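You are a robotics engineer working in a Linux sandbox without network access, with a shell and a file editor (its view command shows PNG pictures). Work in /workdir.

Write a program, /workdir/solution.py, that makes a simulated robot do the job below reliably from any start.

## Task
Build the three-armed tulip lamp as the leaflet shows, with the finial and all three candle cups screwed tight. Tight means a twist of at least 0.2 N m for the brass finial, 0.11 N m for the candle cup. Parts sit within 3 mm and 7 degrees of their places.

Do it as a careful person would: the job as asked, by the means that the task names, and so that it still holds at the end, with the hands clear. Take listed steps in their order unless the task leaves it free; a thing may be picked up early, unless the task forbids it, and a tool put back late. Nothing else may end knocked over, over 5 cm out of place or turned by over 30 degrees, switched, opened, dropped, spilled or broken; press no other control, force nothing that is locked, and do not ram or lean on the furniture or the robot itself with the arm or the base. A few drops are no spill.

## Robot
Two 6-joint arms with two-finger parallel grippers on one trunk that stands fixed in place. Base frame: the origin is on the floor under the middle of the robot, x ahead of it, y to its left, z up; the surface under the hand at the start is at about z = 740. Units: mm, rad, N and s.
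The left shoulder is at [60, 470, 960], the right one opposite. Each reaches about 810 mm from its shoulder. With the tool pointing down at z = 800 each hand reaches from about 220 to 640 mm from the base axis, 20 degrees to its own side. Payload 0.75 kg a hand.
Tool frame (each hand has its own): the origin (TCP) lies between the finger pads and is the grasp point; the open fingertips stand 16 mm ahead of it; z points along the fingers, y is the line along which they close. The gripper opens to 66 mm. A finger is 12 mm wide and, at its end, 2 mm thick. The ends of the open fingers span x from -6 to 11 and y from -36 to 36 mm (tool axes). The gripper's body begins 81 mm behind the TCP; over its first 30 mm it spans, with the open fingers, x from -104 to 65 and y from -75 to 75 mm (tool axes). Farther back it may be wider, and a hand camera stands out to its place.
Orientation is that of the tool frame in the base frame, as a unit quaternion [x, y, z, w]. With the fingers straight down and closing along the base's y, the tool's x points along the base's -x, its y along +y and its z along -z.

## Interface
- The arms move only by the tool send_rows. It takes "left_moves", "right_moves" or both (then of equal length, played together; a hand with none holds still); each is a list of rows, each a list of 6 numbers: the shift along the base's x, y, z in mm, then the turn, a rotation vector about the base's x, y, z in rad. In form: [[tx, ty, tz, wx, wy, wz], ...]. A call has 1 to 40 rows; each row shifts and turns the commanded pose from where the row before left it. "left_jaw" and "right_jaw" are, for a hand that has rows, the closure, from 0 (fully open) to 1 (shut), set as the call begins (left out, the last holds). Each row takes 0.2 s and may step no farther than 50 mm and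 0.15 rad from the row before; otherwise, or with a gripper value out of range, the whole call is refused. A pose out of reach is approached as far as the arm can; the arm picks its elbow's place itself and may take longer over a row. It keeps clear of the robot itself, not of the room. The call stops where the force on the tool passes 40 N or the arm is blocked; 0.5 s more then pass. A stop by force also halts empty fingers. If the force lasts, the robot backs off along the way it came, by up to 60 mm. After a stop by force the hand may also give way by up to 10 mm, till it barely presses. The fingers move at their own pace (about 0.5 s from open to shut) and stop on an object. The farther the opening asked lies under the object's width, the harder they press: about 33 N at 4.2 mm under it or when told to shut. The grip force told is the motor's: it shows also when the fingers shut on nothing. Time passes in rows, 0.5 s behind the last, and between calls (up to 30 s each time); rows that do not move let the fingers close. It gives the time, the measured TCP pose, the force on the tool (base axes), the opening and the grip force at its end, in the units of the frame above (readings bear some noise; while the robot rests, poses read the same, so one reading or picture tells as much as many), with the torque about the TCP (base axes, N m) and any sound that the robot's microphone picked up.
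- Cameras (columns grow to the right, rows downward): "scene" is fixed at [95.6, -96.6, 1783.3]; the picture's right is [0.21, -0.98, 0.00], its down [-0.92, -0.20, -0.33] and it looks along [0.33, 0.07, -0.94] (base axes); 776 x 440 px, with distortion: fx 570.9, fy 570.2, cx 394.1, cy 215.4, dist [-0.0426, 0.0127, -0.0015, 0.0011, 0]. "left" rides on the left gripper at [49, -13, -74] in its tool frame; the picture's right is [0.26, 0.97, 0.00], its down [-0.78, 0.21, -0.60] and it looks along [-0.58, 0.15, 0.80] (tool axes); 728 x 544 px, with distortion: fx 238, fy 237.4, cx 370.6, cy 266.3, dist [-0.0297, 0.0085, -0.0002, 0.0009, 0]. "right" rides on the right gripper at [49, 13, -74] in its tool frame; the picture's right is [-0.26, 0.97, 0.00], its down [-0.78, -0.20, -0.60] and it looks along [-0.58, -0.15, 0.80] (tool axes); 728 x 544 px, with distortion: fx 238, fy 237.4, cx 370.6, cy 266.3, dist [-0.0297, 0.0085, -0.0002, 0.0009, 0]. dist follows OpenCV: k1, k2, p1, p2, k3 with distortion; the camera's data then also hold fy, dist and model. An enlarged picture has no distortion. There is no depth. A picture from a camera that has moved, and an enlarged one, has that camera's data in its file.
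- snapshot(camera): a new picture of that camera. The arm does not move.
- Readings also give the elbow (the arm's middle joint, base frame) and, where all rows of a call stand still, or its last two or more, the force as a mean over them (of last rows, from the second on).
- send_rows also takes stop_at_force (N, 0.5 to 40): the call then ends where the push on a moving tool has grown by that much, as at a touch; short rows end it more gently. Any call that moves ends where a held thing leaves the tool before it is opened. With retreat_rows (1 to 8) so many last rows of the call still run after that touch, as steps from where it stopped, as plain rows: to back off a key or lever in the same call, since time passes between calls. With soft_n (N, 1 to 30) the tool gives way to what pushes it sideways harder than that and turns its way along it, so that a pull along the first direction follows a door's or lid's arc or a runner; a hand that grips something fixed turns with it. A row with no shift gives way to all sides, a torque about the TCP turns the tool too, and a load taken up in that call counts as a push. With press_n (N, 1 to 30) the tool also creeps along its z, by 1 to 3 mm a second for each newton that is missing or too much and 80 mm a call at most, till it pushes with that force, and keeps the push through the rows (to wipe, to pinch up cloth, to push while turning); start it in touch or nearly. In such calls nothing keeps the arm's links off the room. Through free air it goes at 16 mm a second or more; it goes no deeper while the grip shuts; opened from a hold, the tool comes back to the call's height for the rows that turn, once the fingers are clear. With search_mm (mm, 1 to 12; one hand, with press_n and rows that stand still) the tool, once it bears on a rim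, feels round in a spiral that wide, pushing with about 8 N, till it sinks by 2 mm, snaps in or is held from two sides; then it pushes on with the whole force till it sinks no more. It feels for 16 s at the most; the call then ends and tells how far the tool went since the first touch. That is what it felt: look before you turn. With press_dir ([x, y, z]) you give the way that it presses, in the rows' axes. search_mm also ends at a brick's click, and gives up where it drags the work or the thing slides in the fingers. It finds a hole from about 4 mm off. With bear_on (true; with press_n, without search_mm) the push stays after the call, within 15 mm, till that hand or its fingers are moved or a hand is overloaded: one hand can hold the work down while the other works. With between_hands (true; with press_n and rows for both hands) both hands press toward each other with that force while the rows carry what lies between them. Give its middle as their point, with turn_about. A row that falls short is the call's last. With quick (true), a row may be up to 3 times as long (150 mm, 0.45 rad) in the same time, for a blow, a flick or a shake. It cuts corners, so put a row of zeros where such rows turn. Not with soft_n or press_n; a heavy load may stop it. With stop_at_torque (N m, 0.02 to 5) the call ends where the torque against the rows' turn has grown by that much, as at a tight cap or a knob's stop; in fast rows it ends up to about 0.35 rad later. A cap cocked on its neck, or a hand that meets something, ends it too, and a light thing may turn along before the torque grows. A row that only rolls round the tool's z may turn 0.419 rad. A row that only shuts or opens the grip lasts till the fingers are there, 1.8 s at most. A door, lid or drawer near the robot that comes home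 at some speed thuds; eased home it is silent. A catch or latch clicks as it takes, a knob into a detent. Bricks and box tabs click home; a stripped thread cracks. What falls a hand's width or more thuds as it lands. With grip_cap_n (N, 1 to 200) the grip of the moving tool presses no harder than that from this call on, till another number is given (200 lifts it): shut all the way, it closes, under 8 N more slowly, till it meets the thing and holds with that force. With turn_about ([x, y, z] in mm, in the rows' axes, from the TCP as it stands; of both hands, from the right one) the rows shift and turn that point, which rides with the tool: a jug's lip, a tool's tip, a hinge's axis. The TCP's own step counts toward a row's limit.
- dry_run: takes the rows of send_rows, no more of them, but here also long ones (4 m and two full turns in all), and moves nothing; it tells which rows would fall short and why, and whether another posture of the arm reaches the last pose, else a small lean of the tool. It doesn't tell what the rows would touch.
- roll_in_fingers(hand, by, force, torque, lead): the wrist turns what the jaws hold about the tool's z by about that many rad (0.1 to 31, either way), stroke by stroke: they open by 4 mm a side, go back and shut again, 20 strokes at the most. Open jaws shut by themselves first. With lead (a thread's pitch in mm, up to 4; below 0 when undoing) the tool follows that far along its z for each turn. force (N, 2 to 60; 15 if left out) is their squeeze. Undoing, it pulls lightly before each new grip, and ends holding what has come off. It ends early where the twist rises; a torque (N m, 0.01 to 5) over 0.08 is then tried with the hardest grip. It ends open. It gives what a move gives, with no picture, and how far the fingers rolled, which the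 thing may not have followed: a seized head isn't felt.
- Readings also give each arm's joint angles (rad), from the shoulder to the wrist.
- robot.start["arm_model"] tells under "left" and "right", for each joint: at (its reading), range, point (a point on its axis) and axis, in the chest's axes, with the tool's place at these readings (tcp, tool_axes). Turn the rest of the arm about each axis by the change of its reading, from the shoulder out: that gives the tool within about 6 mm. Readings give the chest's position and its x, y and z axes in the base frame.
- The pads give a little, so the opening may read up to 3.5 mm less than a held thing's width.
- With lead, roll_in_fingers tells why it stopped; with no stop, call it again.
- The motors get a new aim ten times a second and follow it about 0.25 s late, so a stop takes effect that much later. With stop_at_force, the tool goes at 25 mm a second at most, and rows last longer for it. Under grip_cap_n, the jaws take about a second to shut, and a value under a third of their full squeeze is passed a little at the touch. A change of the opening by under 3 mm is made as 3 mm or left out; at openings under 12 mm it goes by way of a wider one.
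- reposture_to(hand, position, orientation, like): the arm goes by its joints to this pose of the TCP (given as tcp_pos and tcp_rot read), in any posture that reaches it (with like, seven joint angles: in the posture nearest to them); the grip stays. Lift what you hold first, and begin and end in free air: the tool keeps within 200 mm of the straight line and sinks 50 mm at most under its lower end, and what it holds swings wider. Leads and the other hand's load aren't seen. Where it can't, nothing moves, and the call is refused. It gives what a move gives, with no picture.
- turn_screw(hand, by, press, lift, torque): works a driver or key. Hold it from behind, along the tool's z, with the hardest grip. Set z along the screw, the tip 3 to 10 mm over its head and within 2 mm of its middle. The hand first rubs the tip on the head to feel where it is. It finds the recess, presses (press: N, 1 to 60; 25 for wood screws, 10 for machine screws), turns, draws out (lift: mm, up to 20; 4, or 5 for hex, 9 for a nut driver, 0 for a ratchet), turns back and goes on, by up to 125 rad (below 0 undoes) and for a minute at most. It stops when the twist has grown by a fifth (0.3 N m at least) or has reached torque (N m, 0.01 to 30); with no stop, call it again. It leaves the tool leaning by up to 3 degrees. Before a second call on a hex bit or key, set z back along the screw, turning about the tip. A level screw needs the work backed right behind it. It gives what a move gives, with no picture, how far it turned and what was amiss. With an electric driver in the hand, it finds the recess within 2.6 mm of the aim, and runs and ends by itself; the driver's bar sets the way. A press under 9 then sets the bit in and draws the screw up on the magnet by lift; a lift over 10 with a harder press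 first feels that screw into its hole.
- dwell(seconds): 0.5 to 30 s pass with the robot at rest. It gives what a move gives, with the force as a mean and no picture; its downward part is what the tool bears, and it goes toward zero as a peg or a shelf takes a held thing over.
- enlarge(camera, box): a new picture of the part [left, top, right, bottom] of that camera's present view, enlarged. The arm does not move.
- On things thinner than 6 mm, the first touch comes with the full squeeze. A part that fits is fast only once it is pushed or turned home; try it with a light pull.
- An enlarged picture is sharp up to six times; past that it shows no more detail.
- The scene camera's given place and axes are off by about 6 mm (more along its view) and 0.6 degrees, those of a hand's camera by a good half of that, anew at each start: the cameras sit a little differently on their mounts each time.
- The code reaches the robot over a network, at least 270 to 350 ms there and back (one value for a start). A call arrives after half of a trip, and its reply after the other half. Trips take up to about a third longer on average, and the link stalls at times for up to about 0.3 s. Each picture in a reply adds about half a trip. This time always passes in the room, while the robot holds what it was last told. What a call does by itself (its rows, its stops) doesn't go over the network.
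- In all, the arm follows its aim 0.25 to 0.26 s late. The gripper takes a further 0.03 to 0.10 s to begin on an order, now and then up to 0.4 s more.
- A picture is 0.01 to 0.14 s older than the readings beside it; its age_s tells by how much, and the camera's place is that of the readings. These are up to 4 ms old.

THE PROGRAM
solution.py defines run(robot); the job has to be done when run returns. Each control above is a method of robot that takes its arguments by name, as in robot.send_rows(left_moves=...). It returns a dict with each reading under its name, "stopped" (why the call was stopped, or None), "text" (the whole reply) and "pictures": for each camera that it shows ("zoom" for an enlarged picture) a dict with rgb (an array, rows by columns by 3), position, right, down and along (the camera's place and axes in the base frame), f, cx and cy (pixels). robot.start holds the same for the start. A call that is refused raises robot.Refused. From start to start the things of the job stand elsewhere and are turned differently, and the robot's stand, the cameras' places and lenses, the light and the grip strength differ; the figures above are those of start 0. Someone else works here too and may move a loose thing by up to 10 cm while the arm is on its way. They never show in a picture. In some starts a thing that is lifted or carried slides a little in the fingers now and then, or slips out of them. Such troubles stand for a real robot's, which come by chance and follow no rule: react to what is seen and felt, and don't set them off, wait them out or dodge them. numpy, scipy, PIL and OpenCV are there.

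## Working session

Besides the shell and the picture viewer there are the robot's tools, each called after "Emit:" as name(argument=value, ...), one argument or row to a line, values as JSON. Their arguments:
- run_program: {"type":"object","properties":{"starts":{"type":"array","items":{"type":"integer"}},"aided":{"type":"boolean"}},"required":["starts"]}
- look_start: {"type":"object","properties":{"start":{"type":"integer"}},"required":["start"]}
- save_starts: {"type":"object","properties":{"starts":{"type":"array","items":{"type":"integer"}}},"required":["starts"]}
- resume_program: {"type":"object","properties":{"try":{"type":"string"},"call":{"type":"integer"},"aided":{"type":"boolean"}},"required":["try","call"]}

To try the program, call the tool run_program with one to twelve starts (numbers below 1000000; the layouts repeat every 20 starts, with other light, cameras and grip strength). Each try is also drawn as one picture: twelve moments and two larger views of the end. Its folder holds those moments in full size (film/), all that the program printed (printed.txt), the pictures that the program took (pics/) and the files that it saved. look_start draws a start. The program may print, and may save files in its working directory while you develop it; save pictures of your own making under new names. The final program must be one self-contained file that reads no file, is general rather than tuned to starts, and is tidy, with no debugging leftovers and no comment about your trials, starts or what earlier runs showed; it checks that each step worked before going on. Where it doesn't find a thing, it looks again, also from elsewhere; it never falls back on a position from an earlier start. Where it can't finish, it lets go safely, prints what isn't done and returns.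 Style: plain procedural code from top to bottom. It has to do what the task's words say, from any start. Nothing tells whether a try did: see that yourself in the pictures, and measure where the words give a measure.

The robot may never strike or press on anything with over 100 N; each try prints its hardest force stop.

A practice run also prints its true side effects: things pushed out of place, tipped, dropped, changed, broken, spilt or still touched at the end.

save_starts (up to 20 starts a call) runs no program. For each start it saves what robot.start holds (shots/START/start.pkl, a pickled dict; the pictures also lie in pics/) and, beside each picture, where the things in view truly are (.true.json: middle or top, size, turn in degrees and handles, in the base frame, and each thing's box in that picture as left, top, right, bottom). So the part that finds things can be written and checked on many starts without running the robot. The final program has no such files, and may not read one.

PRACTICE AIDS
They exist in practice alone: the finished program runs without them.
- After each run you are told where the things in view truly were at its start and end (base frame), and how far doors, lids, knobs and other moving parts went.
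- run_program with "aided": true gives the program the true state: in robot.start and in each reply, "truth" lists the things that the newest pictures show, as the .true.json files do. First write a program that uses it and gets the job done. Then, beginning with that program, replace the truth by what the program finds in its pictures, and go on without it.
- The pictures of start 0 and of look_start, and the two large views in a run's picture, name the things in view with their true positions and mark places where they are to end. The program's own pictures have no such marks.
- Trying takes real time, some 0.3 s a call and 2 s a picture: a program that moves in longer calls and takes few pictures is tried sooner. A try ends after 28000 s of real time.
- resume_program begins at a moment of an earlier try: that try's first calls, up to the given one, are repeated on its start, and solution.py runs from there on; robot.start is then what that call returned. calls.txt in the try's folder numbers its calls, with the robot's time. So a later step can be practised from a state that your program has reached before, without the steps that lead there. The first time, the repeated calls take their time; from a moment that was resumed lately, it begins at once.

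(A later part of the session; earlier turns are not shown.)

```bash
cd /workdir && cat src/f_see.py
```

```text
# ---------------------------------------------------------------- keeping track of the things
# One Kalman filter holds the errors of both arms and the poses of all things, so that every
# picture places what it shows and calibrates the arm that took it. A thing is 'loose' on the
# table, 'built' into the lamp, or 'held'; the pose of a held thing is given in the tool's frame.
# A part that is taken out of its rack leaves a thing in the state 'rack' behind.

ARM_SPREAD = np.array([0.012, 0.015, 0.015, 0.05, 0.06, 0.07, 15, 15, 15, 0.8, 0.8, 0.8, 0.003, 0.003, 0.003])
PLATFORM = ((-200, -620, 700), (170, 620, 826))
WORK_AREA = np.array([(180, -760), (760, 520)])


def new_world(robot):
    hands = {side: new_hand(robot, side, slice(15 * i, 15 * i + 15)) for i, side in enumerate(('left', 'right'))}
    doubt = np.diag(np.tile(ARM_SPREAD, 2) ** 2)
    for hand in hands.values():
        G = np.zeros((3, 30))
        G[:, hand['slot']] = error_steps(hand)[:3]
        doubt -= doubt @ G.T @ np.linalg.solve(G @ doubt @ G.T + 6 ** 2 * np.eye(3), G @ doubt)
    return dict(hands=hands, doubt=doubt, things=[], site=None, turn='right', shifts=0)


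def error_steps(hand):
    """How each of the arm's errors moves its tool."""
    T, J = forward(hand, hand['q'] + hand['error'][:6])
    return np.hstack([J, np.eye(6)[:, :3], both(T)])


def camera_pose(hand, tool=None):
    return (tool_pose(hand) if tool is None else tool) @ hand['mount']


def things_of(world, state, kind=None):
    return [thing for thing in world['things'] if thing['state'] == state and kind in (None, thing['kind'])]


def known(world, thing):
    return any(thing is other for other in world['things'])


def standing(world):
    return things_of(world, 'loose') + things_of(world, 'built')


def fallen(T):
    return lean_of(T) > 0.4


def in_rack(thing):
    return thing['kind'] in RACKS and not fallen(thing['pose']) and abs(thing['pose'][2, 3] - RACKS[thing['kind']][0]) < 3.5


def cloud_of(thing):
    return carry(thing['pose'], PARTS[thing['kind']]['cloud'])


def middle_of(thing):
    return carry(thing['pose'], PARTS[thing['kind']]['middle'])


def enter(world, kind, state, T, spread, base=None):
    """Adds a thing that is known to within spread, either by itself or on a base that it moves with."""
    doubt, n = world['doubt'], len(world['doubt'])
    G = np.zeros((6, n))
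    if base is not None:
        G[:, base['slot']] = lever(base['pose'][:3, 3], T[:3, 3])
    world['doubt'] = np.block([[doubt, doubt @ G.T], [G @ doubt, G @ doubt @ G.T + np.diag(np.square(spread))]])
    thing = dict(kind=kind, state=state, pose=T, slot=slice(n, n + 6))
    world['things'].append(thing)
    return thing


def forget(world, thing):
    world['things'] = [other for other in world['things'] if other is not thing]
    gone = thing['slot']
    world['doubt'] = np.delete(np.delete(world['doubt'], gone, 0), gone, 1)
    for other in world['things']:
        if other['slot'].start > gone.start:
            other['slot'] = slice(other['slot'].start - 6, other['slot'].stop - 6)


def loosen(world, things, spread, about):
    """These things may have shifted and turned together about a point, by about spread."""
    G = np.zeros((len(world['doubt']), 6))
    for thing in things:
        G[thing['slot']] = lever(about, thing['pose'][:3, 3])
    world['doubt'] = world['doubt'] + G @ np.diag(np.square(spread)) @ G.T


def racks(world, kind=None):
    """The corners of the racks' blocks, each with the pose that it stands in."""
    stands = things_of(world, 'rack', kind) + [thing for thing in things_of(world, 'loose', kind) if in_rack(thing)]
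    return [(P, thing['pose']) for thing in stands for P in RACKS[thing['kind']][1]]


def scenery(world, hand, tool=None, without=None):
    """Everything that may hide a thing from this hand's camera, in that camera's frame."""
    back, to_tool = inv(camera_pose(hand, tool)), inv(hand['mount'])
    items = finger_items(hand['width'], to_tool)
    items += [(hull(P), 'wood', back @ T) for P, T in racks(world) + [(corners(*PLATFORM), pose())]]
    placed = [(thing, back @ thing['pose']) for thing in standing(world)]
    if hand['held']:
        placed.append((hand['held'], to_tool @ hand['held']['pose']))
    return items + [(s, m, T) for thing, T in placed if thing is not without for s, m, _ in PARTS[thing['kind']]['items']]


def photograph(world, hand, points=None, margin=10.0):
    """A new view: the whole picture, or enlarged around these points of the room."""
    robot, side = hand['robot'], hand['side']
    if points is None:
        picture = robot.snapshot(camera=side)['pictures'][side]
    else:
        lens, C = hand['lens'], carry(inv(camera_pose(hand)), points)
        uv = np.clip(project(lens, C), 0, lens['size'])
        scale = lens['f'] / max(np.median(C[:, 2]), 40)
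        part_of = np.clip(((np.ptp(uv, axis=0) + 2 * margin * scale) / lens['size']).max(), max(0.2, scale / 7), 0.9)
        size = np.rint(part_of * lens['size'])
        corner = np.clip(np.rint((uv.min(0) + uv.max(0) - size) / 2), 0, lens['size'] - size)
        picture = robot.enlarge(camera=side, box=[int(v) for v in np.r_[corner, corner + size]])['pictures']['zoom']
    view = view_of(picture, hand['gains'])
    hand['q'] = inverse(hand, view['told'] @ inv(hand['told_mount']), hand['q'])[0]
    keep = np.exp(-np.linalg.norm((hand['q'] - hand['seen_at']) * (1, 1, 1, 0.5, 0.5, 0.3)))
    hand['seen_at'] = hand['q']
    rest = slice(hand['slot'].start + 9, hand['slot'].stop)
    hand['error'][9:] *= keep
    world['doubt'][rest] *= keep
    world['doubt'][:, rest] *= keep
    world['doubt'][rest, rest] += (1 - keep ** 2) * np.diag(ARM_SPREAD[9:] ** 2)
    return view


def find_mount(hand, views):
    """The camera's true place on the gripper, from where it sees the fingers."""
    told, doubt = inv(hand['told_mount']), np.diag(np.square([3, 3, 4.5, 0.007, 0.007, 0.007]))
    results = [refine(view, finger_items(hand['width']), told, (), told, doubt, (16, 12, 8, 6, 4, 2, 1.3, 1)) for view in views]
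    hand['mount'] = inv(max(results, key=lambda result: result['share'])['pose'])


def find_leaflet(view, camera):
    """Points on the leaflet, a white board that leans back from its lower edge on the table; None if it is not seen."""
    X = np.stack(np.meshgrid(np.arange(440, 800, 4.0), np.arange(-400, 560, 4.0), TABLE), -1)[:, :, 0]
    uv = project(view, carry(inv(camera), X))
    white = ((sample(likeness(view, 'wax'), uv) > 0.6) & in_picture(view, uv)).astype(np.uint8)
    board = cv2.morphologyEx(cv2.morphologyEx(white, cv2.MORPH_CLOSE, np.ones((3, 3))), cv2.MORPH_OPEN, np.ones((9, 3)))
    table = sample(is_table(view['image']).astype(np.float32), uv)
    edge = X[:, 4:-1][(board[:, 5:] > board[:, 4:-1]) & (table[:, :-5] + table[:, 2:-3] > 0.5)]
    best = (25, None, None)
    for frame in (upright(*at, yaw) for at in edge for yaw in deg(np.arange(-20, 21))):
        P = carry(inv(frame), edge)
        on_line = P[abs(P[:, 0]) < 4, 1]
        if len(on_line) > best[0]:
            best = len(on_line), frame, on_line
    _, frame, on_line = best
    if frame is None:
        return None
    ends = np.percentile(on_line, [3, 97])
    P = box_cloud((-8, min(ends[0], ends[1] - 430), 0), (-8, max(ends[1], ends[0] + 430), 300), 14)
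    return carry(frame, P + np.outer(P[:, 2], (0.38, 0, 0)))


def fit_noise(view, T, part):
    """What a fit of a part at the pose T is off by even in a perfect picture."""
    at = carry(T, part['middle'])
    along, distance = unit(at) @ T[:3, :3], np.linalg.norm(at)
    pixel = distance / view['f']
    blur = 0.06 + 0.3 * pixel
    noise = np.diag(np.square([blur] * 3 + [0.005 + 0.7 * blur / part['radius']] * 3))
    noise[:3, :3] += np.outer(along, along) * (distance * (0.002 + (0.02 + 0.9 * pixel) / part['radius'])) ** 2
    return lever(part['middle'], np.zeros(3)) @ noise @ lever(part['middle'], np.zeros(3)).T


def match(world, hand, view, thing):
    """Fits a thing near where it is expected in the view."""
    part, T = PARTS[thing['kind']], thing['pose']
    expected = inv(hand['mount'] if thing['state'] == 'held' else camera_pose(hand)) @ T
    G = np.zeros((6, len(world['doubt'])))
    G[:, thing['slot']] = np.eye(6)
    if thing['state'] != 'held':
        G[:, hand['slot']] = -lever(tool_pose(hand)[:3, 3], T[:3, 3]) @ error_steps(hand)
    G = both(T).T @ G
    doubt = G @ world['doubt'] @ G.T + fit_noise(view, expected, part)
    result = best_fit(view, part['items'], part['middle'], expected, doubt, scenery(world, hand, without=thing))
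    return dict(result, G=G, doubt=doubt)


def learn(world, result):
    hold = np.linalg.inv(result['doubt'])
    spread = world['doubt'] @ result['G'].T
    change = spread @ hold @ result['step']
    world['doubt'] -= spread @ (hold - hold @ np.linalg.solve(result['information'] + hold, hold)) @ spread.T
    world['doubt'] = (world['doubt'] + world['doubt'].T) / 2
    for hand in world['hands'].values():
        hand['error'] += change[hand['slot']]
    for thing in world['things']:
        thing['pose'] = moved(thing['pose'], change[thing['slot']])


def observe(world, hand, view, thing, least=0.4):
    """Looks for a thing where it is expected and learns from it; tells whether it is there."""
    result = match(world, hand, view, thing)
    found = result['count'] >= 30 and result['share'] >= least and result['surprise'] < 6
    if found:
        learn(world, result)
    return found


def observe_moved(world, hand, view, thing, along, spread, about, least=0.35):
    """Like observe, for a thing that has most likely stayed put but may have moved by spread, along with others."""
    before, still = world['doubt'], match(world, hand, view, thing)
    loosen(world, along, spread, about)
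    result = match(world, hand, view, thing)
    if result['share'] < still['share'] + 0.03 + 0.03 * result['surprise'] and still['surprise'] < 3.5:
        world['doubt'], result = before, still
    if result['count'] < 30 or result['share'] < least or result['surprise'] > 6:
        world['doubt'] = before
        return False
    learn(world, result)
    return True


def visible(world, hand, view, thing, tool=None):
    """The share of a thing's outline that is neither hidden nor outside the picture."""
    items, T = PARTS[thing['kind']]['items'], inv(camera_pose(hand, tool)) @ thing['pose']
    if carry(T, PARTS[thing['kind']]['middle'])[2] < 40:
        return 0.0
    seen = sum(len(X) for _, X, _, _ in drawn(view, items, T, scenery(world, hand, tool, thing)))
    return seen and seen / sum(len(X) for _, X, _, _ in drawn(dict(view, f=1.0, centre=view['size'] / 2), items, T))


def review(world, hand, view):
    """Checks the things nearby against a whole picture, and forgets loose ones that are gone."""
    eye = camera_pose(hand)[:3, 3]
    for thing in sorted(standing(world), key=lambda thing: np.linalg.norm(middle_of(thing) - eye)):
        if np.linalg.norm(middle_of(thing) - eye) < 380 and visible(world, hand, view, thing) > 0.7:
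            if not observe(world, hand, view, thing, 0.3) and thing['state'] == 'loose':
                forget(world, thing)


def missing(world, kind):
    return PARTS[kind]['count'] - sum(thing['kind'] == kind and thing['state'] != 'rack' for thing in world['things'])


def resting(kind, R=np.eye(3)):
    """The pose of a part that rests on the table, turned by R, with its middle over the origin."""
    part = PARTS[kind]
    return pose(np.r_[-(R @ part['middle'])[:2], TABLE - (part['cloud'] @ R[2]).min()], R)


def loose_spread(kind, T):
    """How well the pose T of a loose part is known from a rough guess."""
    if fallen(T):
        return 20, 20, 1.5, 0.05, 0.05, 0.2
    give = 0.02 if kind in RACKS else 0.002
    return 20, 20, 0.5 if kind in RACKS else 0.1, give, give, 0.2 if PARTS[kind]['period'] else 0.001


def guesses(world, hand, view, kind, stance, way):
    """Poses of a part that rests in this stance near where a line of sight points, each after its score."""
    part, camera, others = PARTS[kind], camera_pose(hand), scenery(world, hand)
    way, centre = camera[:3, :3] @ way, carry(stance, part['middle'])
    distance = (centre[2] - camera[2, 3]) / min(way[2], -0.01)
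    at = camera[:3, 3] + distance * way
    if way[2] > -0.55 or distance > 420 or (at[:2] < WORK_AREA[0]).any() or (at[:2] > WORK_AREA[1]).any():
        return []
    radius = np.linalg.norm((carry(stance, part['cloud']) - centre)[:, :2], axis=1).max()
    out = []
    for yaw in np.arange(0, (part['period'] or 0.1) if abs(stance[2, 2]) > 0.99 else 2 * np.pi, deg(15)):
        T = inv(camera) @ upright(*at, yaw) @ pose(-centre) @ stance
        for score, T in slide(view, part['items'], T, others, (12 + radius) * view['f'] / distance):
            middle = carry(camera @ T, part['middle']) - camera[:3, 3]
            middle = camera[:3, 3] + middle * (at[2] - camera[2, 3]) / middle[2]
            out.append((score, kind, upright(*middle, yaw) @ pose(-centre) @ stance))
    return [guess for guess in sorted(out, key=lambda guess: -guess[0])[:2] if guess[0] > 0.4 and vacant(world, *guess[1:])]


def stances(world, kind):
    """The ways in which a loose part may rest; once the work has begun, it may also have fallen over."""
    usual = pose((0, 0, RACKS[kind][0])) if kind in RACKS else resting(kind)
    return [usual] + [resting(kind, R) for R in PARTS[kind]['falls'] if world['site']]


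def confirm(world, hand, view, candidates):
    """Tries candidates against an enlarged picture. The best is a new thing, which it gives, if it fits well and is in plain view."""
    plausible = []
    for _, kind, T in candidates:
        thing = enter(world, kind, 'loose', T, loose_spread(kind, T))
        result = match(world, hand, view, thing)
        if result['share'] > 0.3:
            middle = middle_of(thing)
            plausible.append(dict(kind=kind, pose=upright(*middle, T[2, :3] @ result['step'][3:]) @ pose(-middle) @ T,
                                  plain=visible(world, hand, view, thing) > 0.6))
        forget(world, thing)
    if not any(guess['plain'] for guess in plausible):
        return None
    close, best = photograph(world, hand, np.vstack([cloud_of(guess) for guess in plausible]), 20), (0.43, dict(plain=False), None)
    for guess in plausible:
        kind, T = guess['kind'], guess['pose']
        thing = enter(world, kind, 'loose', T, loose_spread(kind, T))
        result = match(world, hand, close, thing)
        forget(world, thing)
        score = result['share'] - 0.04 * fallen(T)
        if result['surprise'] < 5 and result['count'] >= 60 and score > best[0] and vacant(world, kind, camera_pose(hand) @ result['pose']):
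            best = score, guess, result
    _, guess, result = best
    if not guess['plain']:
        return None
    thing = enter(world, guess['kind'], 'loose', guess['pose'], loose_spread(guess['kind'], guess['pose']))
    learn(world, result)
    return thing


def search(world, hand, view, kinds):
    """Looks in a whole picture for missing parts, wherever their colour shows and no known thing explains it."""
    for material in dict.fromkeys(PARTS[kind]['material'] for kind in kinds if missing(world, kind)):
        like = cv2.GaussianBlur(likeness(view, material), (0, 0), 4)
        seeds = np.argwhere((like == ndimage.maximum_filter(like, 25)) & (like > 0.4))
        mass = cv2.GaussianBlur(like, (0, 0), 15)
        used, tried = [], []
        for seed in seeds[np.argsort(-mass[tuple(seeds.T)])]:
            way = unit(ray(view, seed[::-1]))
            if any(np.linalg.norm(seed - other) < 14 for other in used):
                continue
            used.append(seed)
            if blocked(np.zeros((1, 3)), way[None], solids_of(scenery(world, hand)), 5, 600, 0)[0]:
                continue
            candidates = [guess for kind in kinds if PARTS[kind]['material'] == material and missing(world, kind)
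                          for stance in stances(world, kind) for guess in guesses(world, hand, view, kind, stance, way)]
            candidates = [(score, kind, T) for score, kind, T in sorted(candidates, key=lambda guess: -guess[0])[:6 if world['site'] else 3]
                          if not any(kind == k and np.linalg.norm(difference(T, at) * SCALE / (1, 1, 1, 1, 1, 4)) < 8 for _, k, at in tried)]
            tried += candidates
            confirm(world, hand, view, candidates)


def vacant(world, kind, T):
    """Whether there is room for a part at the pose T among the known things."""
    middle = carry(T, PARTS[kind]['middle'])
    return all(np.linalg.norm(cloud_of(thing) - middle, axis=1).min() > 14 and np.linalg.norm((middle_of(thing) - middle)[:2]) > 22
               for thing in standing(world) if thing['pose'][2, 3] < TABLE + 60)
```

```bash
cd /workdir && cat src/g_plan.py src/e_arm.py
```

```text
# ---------------------------------------------------------------- planning moves

def box_cloud(lo, hi, gap):
    axes = [np.linspace(a, b, int((b - a) / gap) + 2) for a, b in zip(lo, hi)]
    return np.stack(np.meshgrid(*axes), -1).reshape(-1, 3)


def obstacles(world, without=()):
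    """Points on everything that the hand must keep clear of: things, racks, the leaflet and the robot's platform."""
    clouds = [cloud_of(thing) for thing in standing(world) if not any(thing is other for other in without)]
    clouds += [carry(T, box_cloud(P.min(0), P.max(0), 9)) for P, T in racks(world)]
    (_, y0, _), (x1, y1, z1) = PLATFORM
    clouds += [box_cloud((x1 - 90, y0, z1), (x1, y1, z1), 12), box_cloud((x1, y0, TABLE), (x1, y1, z1), 12)]
    candles = [T[:3, 3] for _, T in racks(world, 'candle')]
    if candles:
        x, y, _ = np.median(candles, 0)
        board = box_cloud((x + 65, y - 230, TABLE), (x + 65, y + 200, TABLE + 340), 14)
        clouds.append(board + np.outer(board[:, 2] - TABLE, (0.38, 0, 0)))
    return np.vstack(clouds)


def clearance(hulls, T, points):
    """The gap between the gripper at the pose T and the nearest of the points, up to 40 mm."""
    X, gap = carry(inv(T), points), 40.0
    X = X[np.linalg.norm(X, axis=1) < 260]
    for P, planes in hulls:
        near = X[((X > P.min(0) - gap) & (X < P.max(0) + gap)).all(1)]
        if len(near):
            gap = min(gap, (near @ planes[:, :3].T + planes[:, 3]).max(1).min())
    return gap


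def lowest(hulls, T):
    return min(carry(T, P)[:, 2].min() for P, _ in hulls)


def moving_hulls(hand):
    hulls = gripper_hulls(hand['width'])
    if hand['held']:
        P = cloud_of(hand['held'])
        hulls.append((P, ConvexHull(P).equations))
    return hulls


def awkwardness(hand, T, rise, hulls, points, wrist=None):
    """How unwelcome it is to bring the tool down by rise to the pose T; infinite if that can't be done."""
    if T[2, 2] > -0.4 or abs(T[2, 1]) > 0.4:
        return np.inf
    tips, body = lowest(hulls, T) - TABLE, lowest(hulls[:len(GRIPPER_BODY)], T) - TABLE
    if tips < -1.5 or body < 4:
        return np.inf
    gap = min(body, *(clearance(hulls, raised(T, h), points) for h in np.linspace(0, rise, 4)))
    low = joints_for(hand, T) if gap > 1.5 else None
    high = None if low is None else joints_for(hand, raised(T, rise), low)
    if high is None:
        return np.inf
    stretch = max(0.95 - min(low[2], high[2]), 0)
    strain = max(abs(low[5]) - 2.5, 0) + max(low[4] - 2.0, 0) + max(0.7 - high[4], 0) + max(1.2 - tips, 0)
    return 40 / (gap + 2) + 20 * stretch ** 2 + 4 * strain + 0.5 * abs(low[3]) + (0.1 * abs(low[5]) if wrist is None else abs(low[5] - wrist))


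def opening(grip):
    return min(66.0, grip['width'] + 12)


def spins(kind):
    """The turns about its axis that leave a part as it was."""
    return [upright(0, 0, 0, spin) for spin in np.arange(0, 2 * np.pi - 0.01, PARTS[kind]['period'] or deg(15))]


def gets_round(thing, grip, T):
    """Whether the open fingers pass a thing on their way down to the pose T."""
    hulls = gripper_hulls(opening(grip))
    return all(clearance(hulls, raised(T, height), cloud_of(thing)) > 1.5 for height in (8, 16, 24, 32))


def choose_grip(world, hand, thing, goal=None, rise=0.0):
    """The best way to hold a thing so that it can be picked up, and lowered by rise to the goal; None if there is none."""
    kind, points, best = thing['kind'], obstacles(world, [thing]), (np.inf, None)
    set_jaw(hand, opening(PARTS[kind]['grips'][0]))
    for way in PARTS[kind]['grips']:
        if way['cost'] + 1.5 > best[0]:
            break
        if clearance(gripper_hulls(way['width'] + 3.5), way['pose'], PARTS[kind]['cloud']) < 0:
            continue
        hulls, poses = gripper_hulls(way['width'], opening(way)), [spin @ way['pose'] for spin in spins(kind)]
        costs = np.array([way['cost'] + awkwardness(hand, thing['pose'] @ G, 60, hulls, points) for G in poses])
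        if goal is not None and costs.min() < best[0]:
            costs += min(awkwardness(hand, goal @ G, rise, hulls, points) for G in poses)
        for k in np.argsort(costs)[:6]:
            T = thing['pose'] @ poses[k]
            if costs[k] < best[0] and gets_round(thing, way, T) and permitted(hand, pose((-3, 0, 0)) @ T):
                best = costs[k], dict(way, pose=poses[k])
    return best[1]


def best_spin(world, hand, goal, rise, wrist=None):
    """The turn about its axis in which the held part is best lowered to the goal; None if it can't be."""
    points, hulls = obstacles(world), gripper_hulls(hand['grip']['width'], opening(hand['grip']))
    options = [(awkwardness(hand, goal @ spin @ inv(hand['held']['pose']), rise, hulls, points, wrist), spin)
               for spin in spins(hand['held']['kind'])]
    cost, spin = min(options, key=lambda option: option[0])
    return spin if np.isfinite(cost) else None


def within_reach(hand, T, near):
    """The pose T and its joints, drawn toward the shoulder as far as needed to reach it; T and None if that fails."""
    outward = unit((T[:3, 3] - hand['points'][1]) * (1, 1, 0))
    for shift, spin in product((0, -6, -15, 15, -30, 30, -50, 50, -80, -120), (0, 0.25, -0.25)):
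        at = pose(shift * outward) @ T @ upright(0, 0, 0, spin)
        q = joints_for(hand, at, near)
        if q is not None:
            return at, q
    return T, None


def travel(world, hand, T):
    """Takes the tool to the pose T: up, across and down, as low as is clear of everything."""
    start, end = tool_pose(hand), joints_for(hand, T)
    if end is None:
        raise Trouble(f"the {hand['side']} hand can't reach {T[:3, 3].round()}")
    points, hulls = obstacles(world), moving_hulls(hand)
    wanted = min(14, clearance(hulls, start, points) - 1, clearance(hulls, T, points) - 1)
    level = max(start[2, 3], T[2, 3])
    if np.linalg.norm(T[:3, 3] - start[:3, 3]) > 90:
        level = max(level, *(TABLE + 115 + at[2, 3] - lowest(hulls, at) for at in (start, T)))
    best, pace = (-np.inf, None), 18.0 if hand['held'] else 25.0
    for z in np.arange(level, max(level + 1, 1130), 18):
        up, over = within_reach(hand, raised(start, z - start[2, 3]), hand['q']), within_reach(hand, raised(T, z - T[2, 3]), end)
        if up[1] is None or over[1] is None:
            continue
        path = [hand['q']]
        for at, q in (up, over, (T, end)):
            if abs(q - path[-1]).max() > 0.003:
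                path += straight(hand, path[-1], at, q, pace)
        gap = min(clearance(hulls, tool_pose(hand, q), points) for q in path + [(a + b) / 2 for a, b in zip(path, path[1:])])
        best = max(best, (gap, path[1:] or [end]), key=lambda option: option[0])
        if gap >= wanted:
            break
    if best[0] < min(wanted, 3):
        raise Trouble(f"the {hand['side']} hand finds no clear way to {T[:3, 3].round()}")
    follow(hand, best[1])


def vantage(world, hand, T, targets):
    """A pose near T, and no lower, from which the camera sees the targets well."""
    points, hulls = obstacles(world), moving_hulls(hand)
    ahead, aside = unit(-T[:3, 0] * (1, 1, 0)), unit(T[:3, 1] * (1, 1, 0))
    options = []
    for rise in (0, 20, 45):
        for shift in (0 * ahead, 20 * ahead, 40 * ahead, 60 * ahead, 25 * aside, -25 * aside):
            at = pose(shift + rise * UP) @ T
            if clearance(hulls, at, points) > 5 and joints_for(hand, at) is not None:
                seen = np.mean([visible(world, hand, hand['lens'], thing, at) for thing in targets])
                options.append((seen - 0.004 * np.linalg.norm(shift) - 0.004 * rise, at))
    best = (at for _, at in sorted(options, key=lambda option: -option[0]) if at[0, 3] > 270 or permitted(hand, at))
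    return next(best, within_reach(hand, T, None)[0])


def viewpoint(world, hand, thing, marks=()):
    """A pose anywhere over a thing from which the camera sees it, and these marks, well."""
    points, hulls = obstacles(world), moving_hulls(hand)
    top = np.r_[middle_of(thing)[:2], cloud_of(thing)[:, 2].max()]
    poses = [pose(top + rise * UP, pointing_down(yaw, tilt)) for rise in (45, 90, 150) for yaw in deg(np.arange(0, 360, 30)) for tilt in deg([0, 20])]
    options = sorted([(awkwardness(hand, T, 20, hulls, points) + 0.02 * (T[2, 3] - top[2]), T) for T in poses], key=lambda option: option[0])
    options = [(cost - 8 * np.mean([visible(world, hand, hand['lens'], other, T) for other in (thing, thing, *marks)]), T)
               for cost, T in options[:10] if np.isfinite(cost)]
    if not options:
        raise Trouble(f"the {hand['side']} hand can't get a look at the {thing['kind']}")
    return min(options, key=lambda option: option[0])[1]


def back_off(world, hand):
    """Draws the hand straight up till it is clear of everything."""
    T, hulls, points = tool_pose(hand), moving_hulls(hand), obstacles(world)
    clear = (rise for rise in range(0, 130, 15) if clearance(hulls, raised(T, rise), points) > 12 and lowest(hulls, T) + rise > TABLE + 60)
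    rise = next(clear, 130)
    if rise:
        move(hand, within_reach(hand, raised(T, rise), hand['q'])[0], 8, free=False)


def park(world, hand):
    T = pose((310, 410 * np.sign(hand['points'][1, 1]), 1000), pointing_down(0))
    if np.linalg.norm(miss_of(hand, T)) > 30:
        travel(world, hand, T)


def take_turn(world, side):
    """Parks the other hand and gives this one."""
    for hand in world['hands'].values():
        if hand['side'] != side:
            park(world, hand)
    world['turn'] = side
    return world['hands'][side]


def sides_for(kind):
    """Both hands, first that on whose side the part belongs."""
    return ('left', 'right') if PARTS[kind]['side'] == 'left' else ('right', 'left')


# ---------------------------------------------------------------- moving the arms
# Joint vectors q are readings. A hand's error model turns them into the true pose of its tool:
# six joint offsets, a shift of the whole arm, and a small remainder that changes with the posture.

JOINTS = [0, 1, 3, 4, 5, 6]
SCALE = np.array([1, 1, 1, 200, 200, 200.0])


class Trouble(Exception):
    """A step did not work."""


def new_hand(robot, side, slot):
    model, chest = robot.start['arm_model'][side], np.round(robot.start['chest position'])
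    rest = pose(model['tcp'] + chest, Rotation.from_matrix(np.transpose(model['tool_axes'])).as_matrix())
    picture = robot.start['pictures'][side]
    gains = colour_balance(picture['rgb'])
    view = view_of(picture, gains)
    told_mount = inv(rest) @ view['told']
    hand = dict(robot=robot, side=side, slot=slot, rest=rest, at=np.array(model['at'])[JOINTS],
                points=np.array(model['point'])[JOINTS] + chest, axes=unit(np.array(model['axis'])[JOINTS]),
                limits=np.array(model['range'])[JOINTS], error=np.zeros(15), command=rest, way=np.zeros(6),
                friction=np.ones(6), lag_doubt=np.tile(np.diag([0.003 ** 2, 0.2 ** 2]), (6, 1, 1)),
                gains=gains, lens={key: view[key] for key in ('f', 'centre', 'size')},
                told_mount=told_mount, mount=told_mount, held=None, grip=None)
    take_reading(hand, robot.start)
    hand['seen_at'] = hand['q']
    return hand


def forward(hand, q):
    """The tool's pose at these joint angles, and its step for each joint."""
    R, p, axes, points = np.eye(3), np.zeros(3), [], []
    for axis, point, angle in zip(hand['axes'], hand['points'], q - hand['at']):
        axes.append(R @ axis)
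        points.append(R @ point + p)
        R = R @ turn(axis * angle)
        p = points[-1] - R @ point
    T = pose(p, R) @ hand['rest']
    return T, np.vstack([np.cross(axes, T[:3, 3] - points).T, np.transpose(axes)])


def inverse(hand, T, q):
    """The joint angles near q that come closest to the pose T, and by how much they miss it."""
    for _ in range(25):
        at, J = forward(hand, q)
        miss, J = step_between(at, T) * SCALE, J * SCALE[:, None]
        if np.linalg.norm(miss) < 0.01:
            break
        step = np.linalg.solve(J.T @ J + (1 + 3 * np.linalg.norm(miss)) * np.eye(6), J.T @ miss)
        q = q + step * min(1, 0.4 / abs(step).max())
    return q, np.linalg.norm(miss)


def tool_pose(hand, q=None):
    T = forward(hand, (hand['q'] if q is None else q) + hand['error'][:6])[0]
    return nudged(pose(hand['error'][6:9]) @ T, hand['error'][9:])


def joints_for(hand, T, near=None):
    """The readings at which the tool truly has the pose T; None if the arm can't go there with ease."""
    offsets, shift, rest = np.split(hand['error'], [6, 9])
    goal = pose(-shift) @ T @ inv(nudged(pose(), rest))
    wrist = carry(goal, (0, 0, -200)) - hand['points'][1]
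    if np.linalg.norm(wrist) > 600:
        return None
    if near is None:
        bearing, sense = np.arctan2(wrist[1], wrist[0]), hand['axes'][0, 2]
        near = np.array([sense * bearing, 0.1, 1.3, 0, 1.5, sense * wrap(bearing - yaw_of(T) + np.pi)])
    q, miss = inverse(hand, goal, near + offsets)
    q = q - offsets
    inside = (q > hand['limits'][:, 0] + 0.04).all() and (q < hand['limits'][:, 1] - 0.04).all()
    return q if miss < 0.1 and inside and q[2] > 0.45 and q[4] > 0.25 else None


def take_reading(hand, reply):
    side = hand['side']
    read = pose(reply[side + '_tcp_pos'], Rotation.from_quat(reply[side + '_tcp_rot']).as_matrix())
    angles = np.array(reply[side + '_joint angles'])[JOINTS]
    at, J = forward(hand, angles)
    weight = np.repeat([1 / 0.1, 1 / 0.0007], 3)
    A, b = np.vstack([J * weight[:, None], np.eye(6) / 0.0006]), np.r_[step_between(at, read) * weight, np.zeros(6)]
    hand['q'] = angles + np.linalg.lstsq(A, b, rcond=None)[0]
    hand['width'] = reply[side + '_grip_width']
    hand['load'] = reply[side + '_ft_force'][2]
    hand['twist'] = -read[:3, 2] @ reply[side + '_wrist_torque']


def sag_and_band(hand, q):
    """A moving joint trails its command by the sag plus or minus the band of its friction."""
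    T, J = forward(hand, q)
    arm = (lever(T[:3, 3], carry(T, (0, 0, -150))) @ J)[2, 1] / 500
    return np.array([0, 6.5 + 32 * arm, -6.5, 0, 0, 0]) / 1000, np.array([3, 5.7 + 16 * abs(arm), 6.7, 2.3, 3.3, 3]) / 1000


def lead(hand, q, way):
    sag, band = sag_and_band(hand, q)
    return sag + way * band * hand['friction']


def rows_to(hand, goal):
    """Rows that take the command to the goal; they are rounded as the robot rounds them."""
    step = step_between(hand['command'], goal)
    count = int(max(np.linalg.norm(step[:3]) / 48, np.linalg.norm(step[3:]) / 0.145)) + 1
    row = np.r_[(step[:3] / count).round(1), (step[3:] / count).round(4)]
    for _ in range(count):
        hand['command'] = moved(hand['command'], row)
    return [row.tolist()] * count


def forget_command(hand):
    """After a stop the command lies wherever the robot left it; it is found again while moving."""
    hand['command'], hand['way'] = forward(hand, hand['q'])[0], np.zeros(6)
    hand['lag_doubt'][:, 0, 0] += 0.02 ** 2


def send(hand, rows, **options):
    """Plays the rows; tells whether they ran to their end."""
    for k in range(0, len(rows), 40):
        reply = hand['robot'].send_rows(**{hand['side'] + '_moves': rows[k:k + 40]}, **options)
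        take_reading(hand, reply)
        if reply['stopped'] or any('out of reach' in key for key in reply):
            forget_command(hand)
            if hand['held'] and 'left the tool' in (reply['stopped'] or ''):
                raise Trouble(f"the {hand['held']['kind']} has slipped out of the fingers")
            return False
    return True


def learn_lag(hand, goal, travel):
    """Shares what each joint fell short by between a shift of its command and its friction."""
    band, shift = sag_and_band(hand, goal)[1], np.zeros(6)
    for j in np.flatnonzero(abs(hand['way']) == 1):
        doubt, h = hand['lag_doubt'][j], np.array([1, hand['way'][j] * band[j]])
        doubt += np.diag([0.0004 ** 2 + min(0.01 * travel, 0.004) ** 2, 0.01 ** 2])
        short, expected = goal[j] - hand['q'][j], h @ doubt @ h + 0.0005 ** 2
        gain = doubt @ h / max(expected, abs(short) * np.sqrt(expected) / 3)
        shift[j], more = gain * short
        hand['friction'][j] = np.clip(hand['friction'][j] + more, 0.3, 2.5)
        doubt -= np.outer(gain, h @ doubt)
    hand['command'] = moved(hand['command'], -forward(hand, goal)[1] @ shift)


def follow(hand, path, free=True, rest=1):
    """Leads the joints along a path of joint vectors, one a row. In free air it learns their lag.
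    Friction alone can stop a stretched arm for a moment, so it tries again from where it stands."""
    for _ in range(3):
        rows, before, start = [], hand['q'], hand['q']
        for q in path:
            hand['way'] = np.where(abs(q - before) > 2e-4, np.sign(q - before), hand['way'] if rows else 0)
            rows += rows_to(hand, forward(hand, q + lead(hand, q, hand['way']))[0])
            before = q
        if send(hand, rows + [[0.0] * 6] * rest):
            if free:
                learn_lag(hand, before, abs(before - start).max())
            return
        path = path[np.argmin(np.linalg.norm(np.array(path) - hand['q'], axis=1)):]
        path = [q for a, b in zip([hand['q']] + path, path) for q in ((a + b) / 2, b)]
    raise Trouble(f"the {hand['side']} hand is blocked")


def straight(hand, q, T, end, pace):
    """Joint vectors from q to end, which is the pose T, along which the tool goes straight by pace mm a row."""
    A = tool_pose(hand, q)
    count = int(max(1.4 * np.linalg.norm(T[:3, 3] - A[:3, 3]) / pace, 280 * abs(end - q).max() / pace, 18 * abs(end - q)[:3].max() ** 0.5)) + 1
    path = []
    for t in np.arange(1, count) / count:
        t = t * t * (3 - 2 * t)
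        guess = q + t * (end - q)
        at = pose(A[:3, 3] + t * (T[:3, 3] - A[:3, 3]), tool_pose(hand, guess)[:3, :3])
        exact = joints_for(hand, at, guess)
        path.append(guess if exact is None else exact)
    return path + [end]


def miss_of(hand, T, point=(0, 0, 0)):
    """How far a point that rides with the tool is from where it would be at the pose T."""
    return carry(T, point) - carry(tool_pose(hand), point)


def move(hand, T, pace=20.0, free=True):
    """Moves the tool straight to the true pose T nearby; slow moves wait for the arm to come to rest."""
    end = joints_for(hand, T, hand['q'])
    if end is None:
        raise Trouble(f"the {hand['side']} hand can't reach {T[:3, 3].round()}")
    follow(hand, straight(hand, hand['q'], T, end, pace), free, 4 if pace < 6 else 1)


def relax(hand, sink=0.0):
    """Takes the strain off the joints, so that the tool stays put, or bears down a little, when it is shaken."""
    hand['way'] = np.zeros(6)
    send(hand, rows_to(hand, raised(forward(hand, hand['q'] + lead(hand, hand['q'], 0))[0], -sink)) + [[0.0] * 6] * 2)


def close_in(hand, T, within, point=(0, 0, 0)):
    """Comes down to the pose T until a point of the tool ends that near to the line over its place.
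    The soft joints are most precise in even steps that all go the same way."""
    for attempt in range(5):
        if attempt:
            move(hand, raised(T, 17), 8)
        for height in (16, 10, 5, 0):
            if -miss_of(hand, T)[2] > height + 2.5:
                move(hand, raised(T, height), 5)
        if np.linalg.norm(miss_of(hand, T, point)[:2]) < within * (1 + 0.25 * attempt):
            return
    if np.linalg.norm(miss_of(hand, T, point)) > 4:
        raise Trouble(f"the {hand['side']} hand does not get to {T[:3, 3].round()}")


def permitted(hand, T):
    """Whether the robot lets the tool come down to the pose T, which may be too near to its own body."""
    low = joints_for(hand, T)
    high = None if low is None else joints_for(hand, raised(T, 60), low)
    if high is None:
        return False
    path = [hand['command']] + [forward(hand, q)[0] for q in (*np.linspace(hand['q'], high, 4)[1:], low + lead(hand, low, np.sign(low - high)))]
    reply = hand['robot'].dry_run(**{hand['side'] + '_moves': [step_between(A, B).tolist() for A, B in zip(path, path[1:])]})
    return not any('fall short' in key and '4' in value.split('(')[0] for key, value in reply.items())


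def roll(hand, angle, rest=1, pace=0.4, **options):
    """Turns the tool about its own axis, clockwise from above; tells whether it turned all the way."""
    count = int(abs(angle) / pace) + 1
    row = np.r_[0, 0, 0, (hand['command'][:3, 2] * angle / count).round(4)]
    for _ in range(count):
        hand['command'] = moved(hand['command'], row)
    return send(hand, [row.tolist()] * count + [[0.0] * 6] * rest, **options)


def set_jaw(hand, width, squeeze=200):
    send(hand, [[0.0] * 6], grip_cap_n=squeeze, **{hand['side'] + '_jaw': float(np.clip(1 - width / 66, 0, 1))})
```

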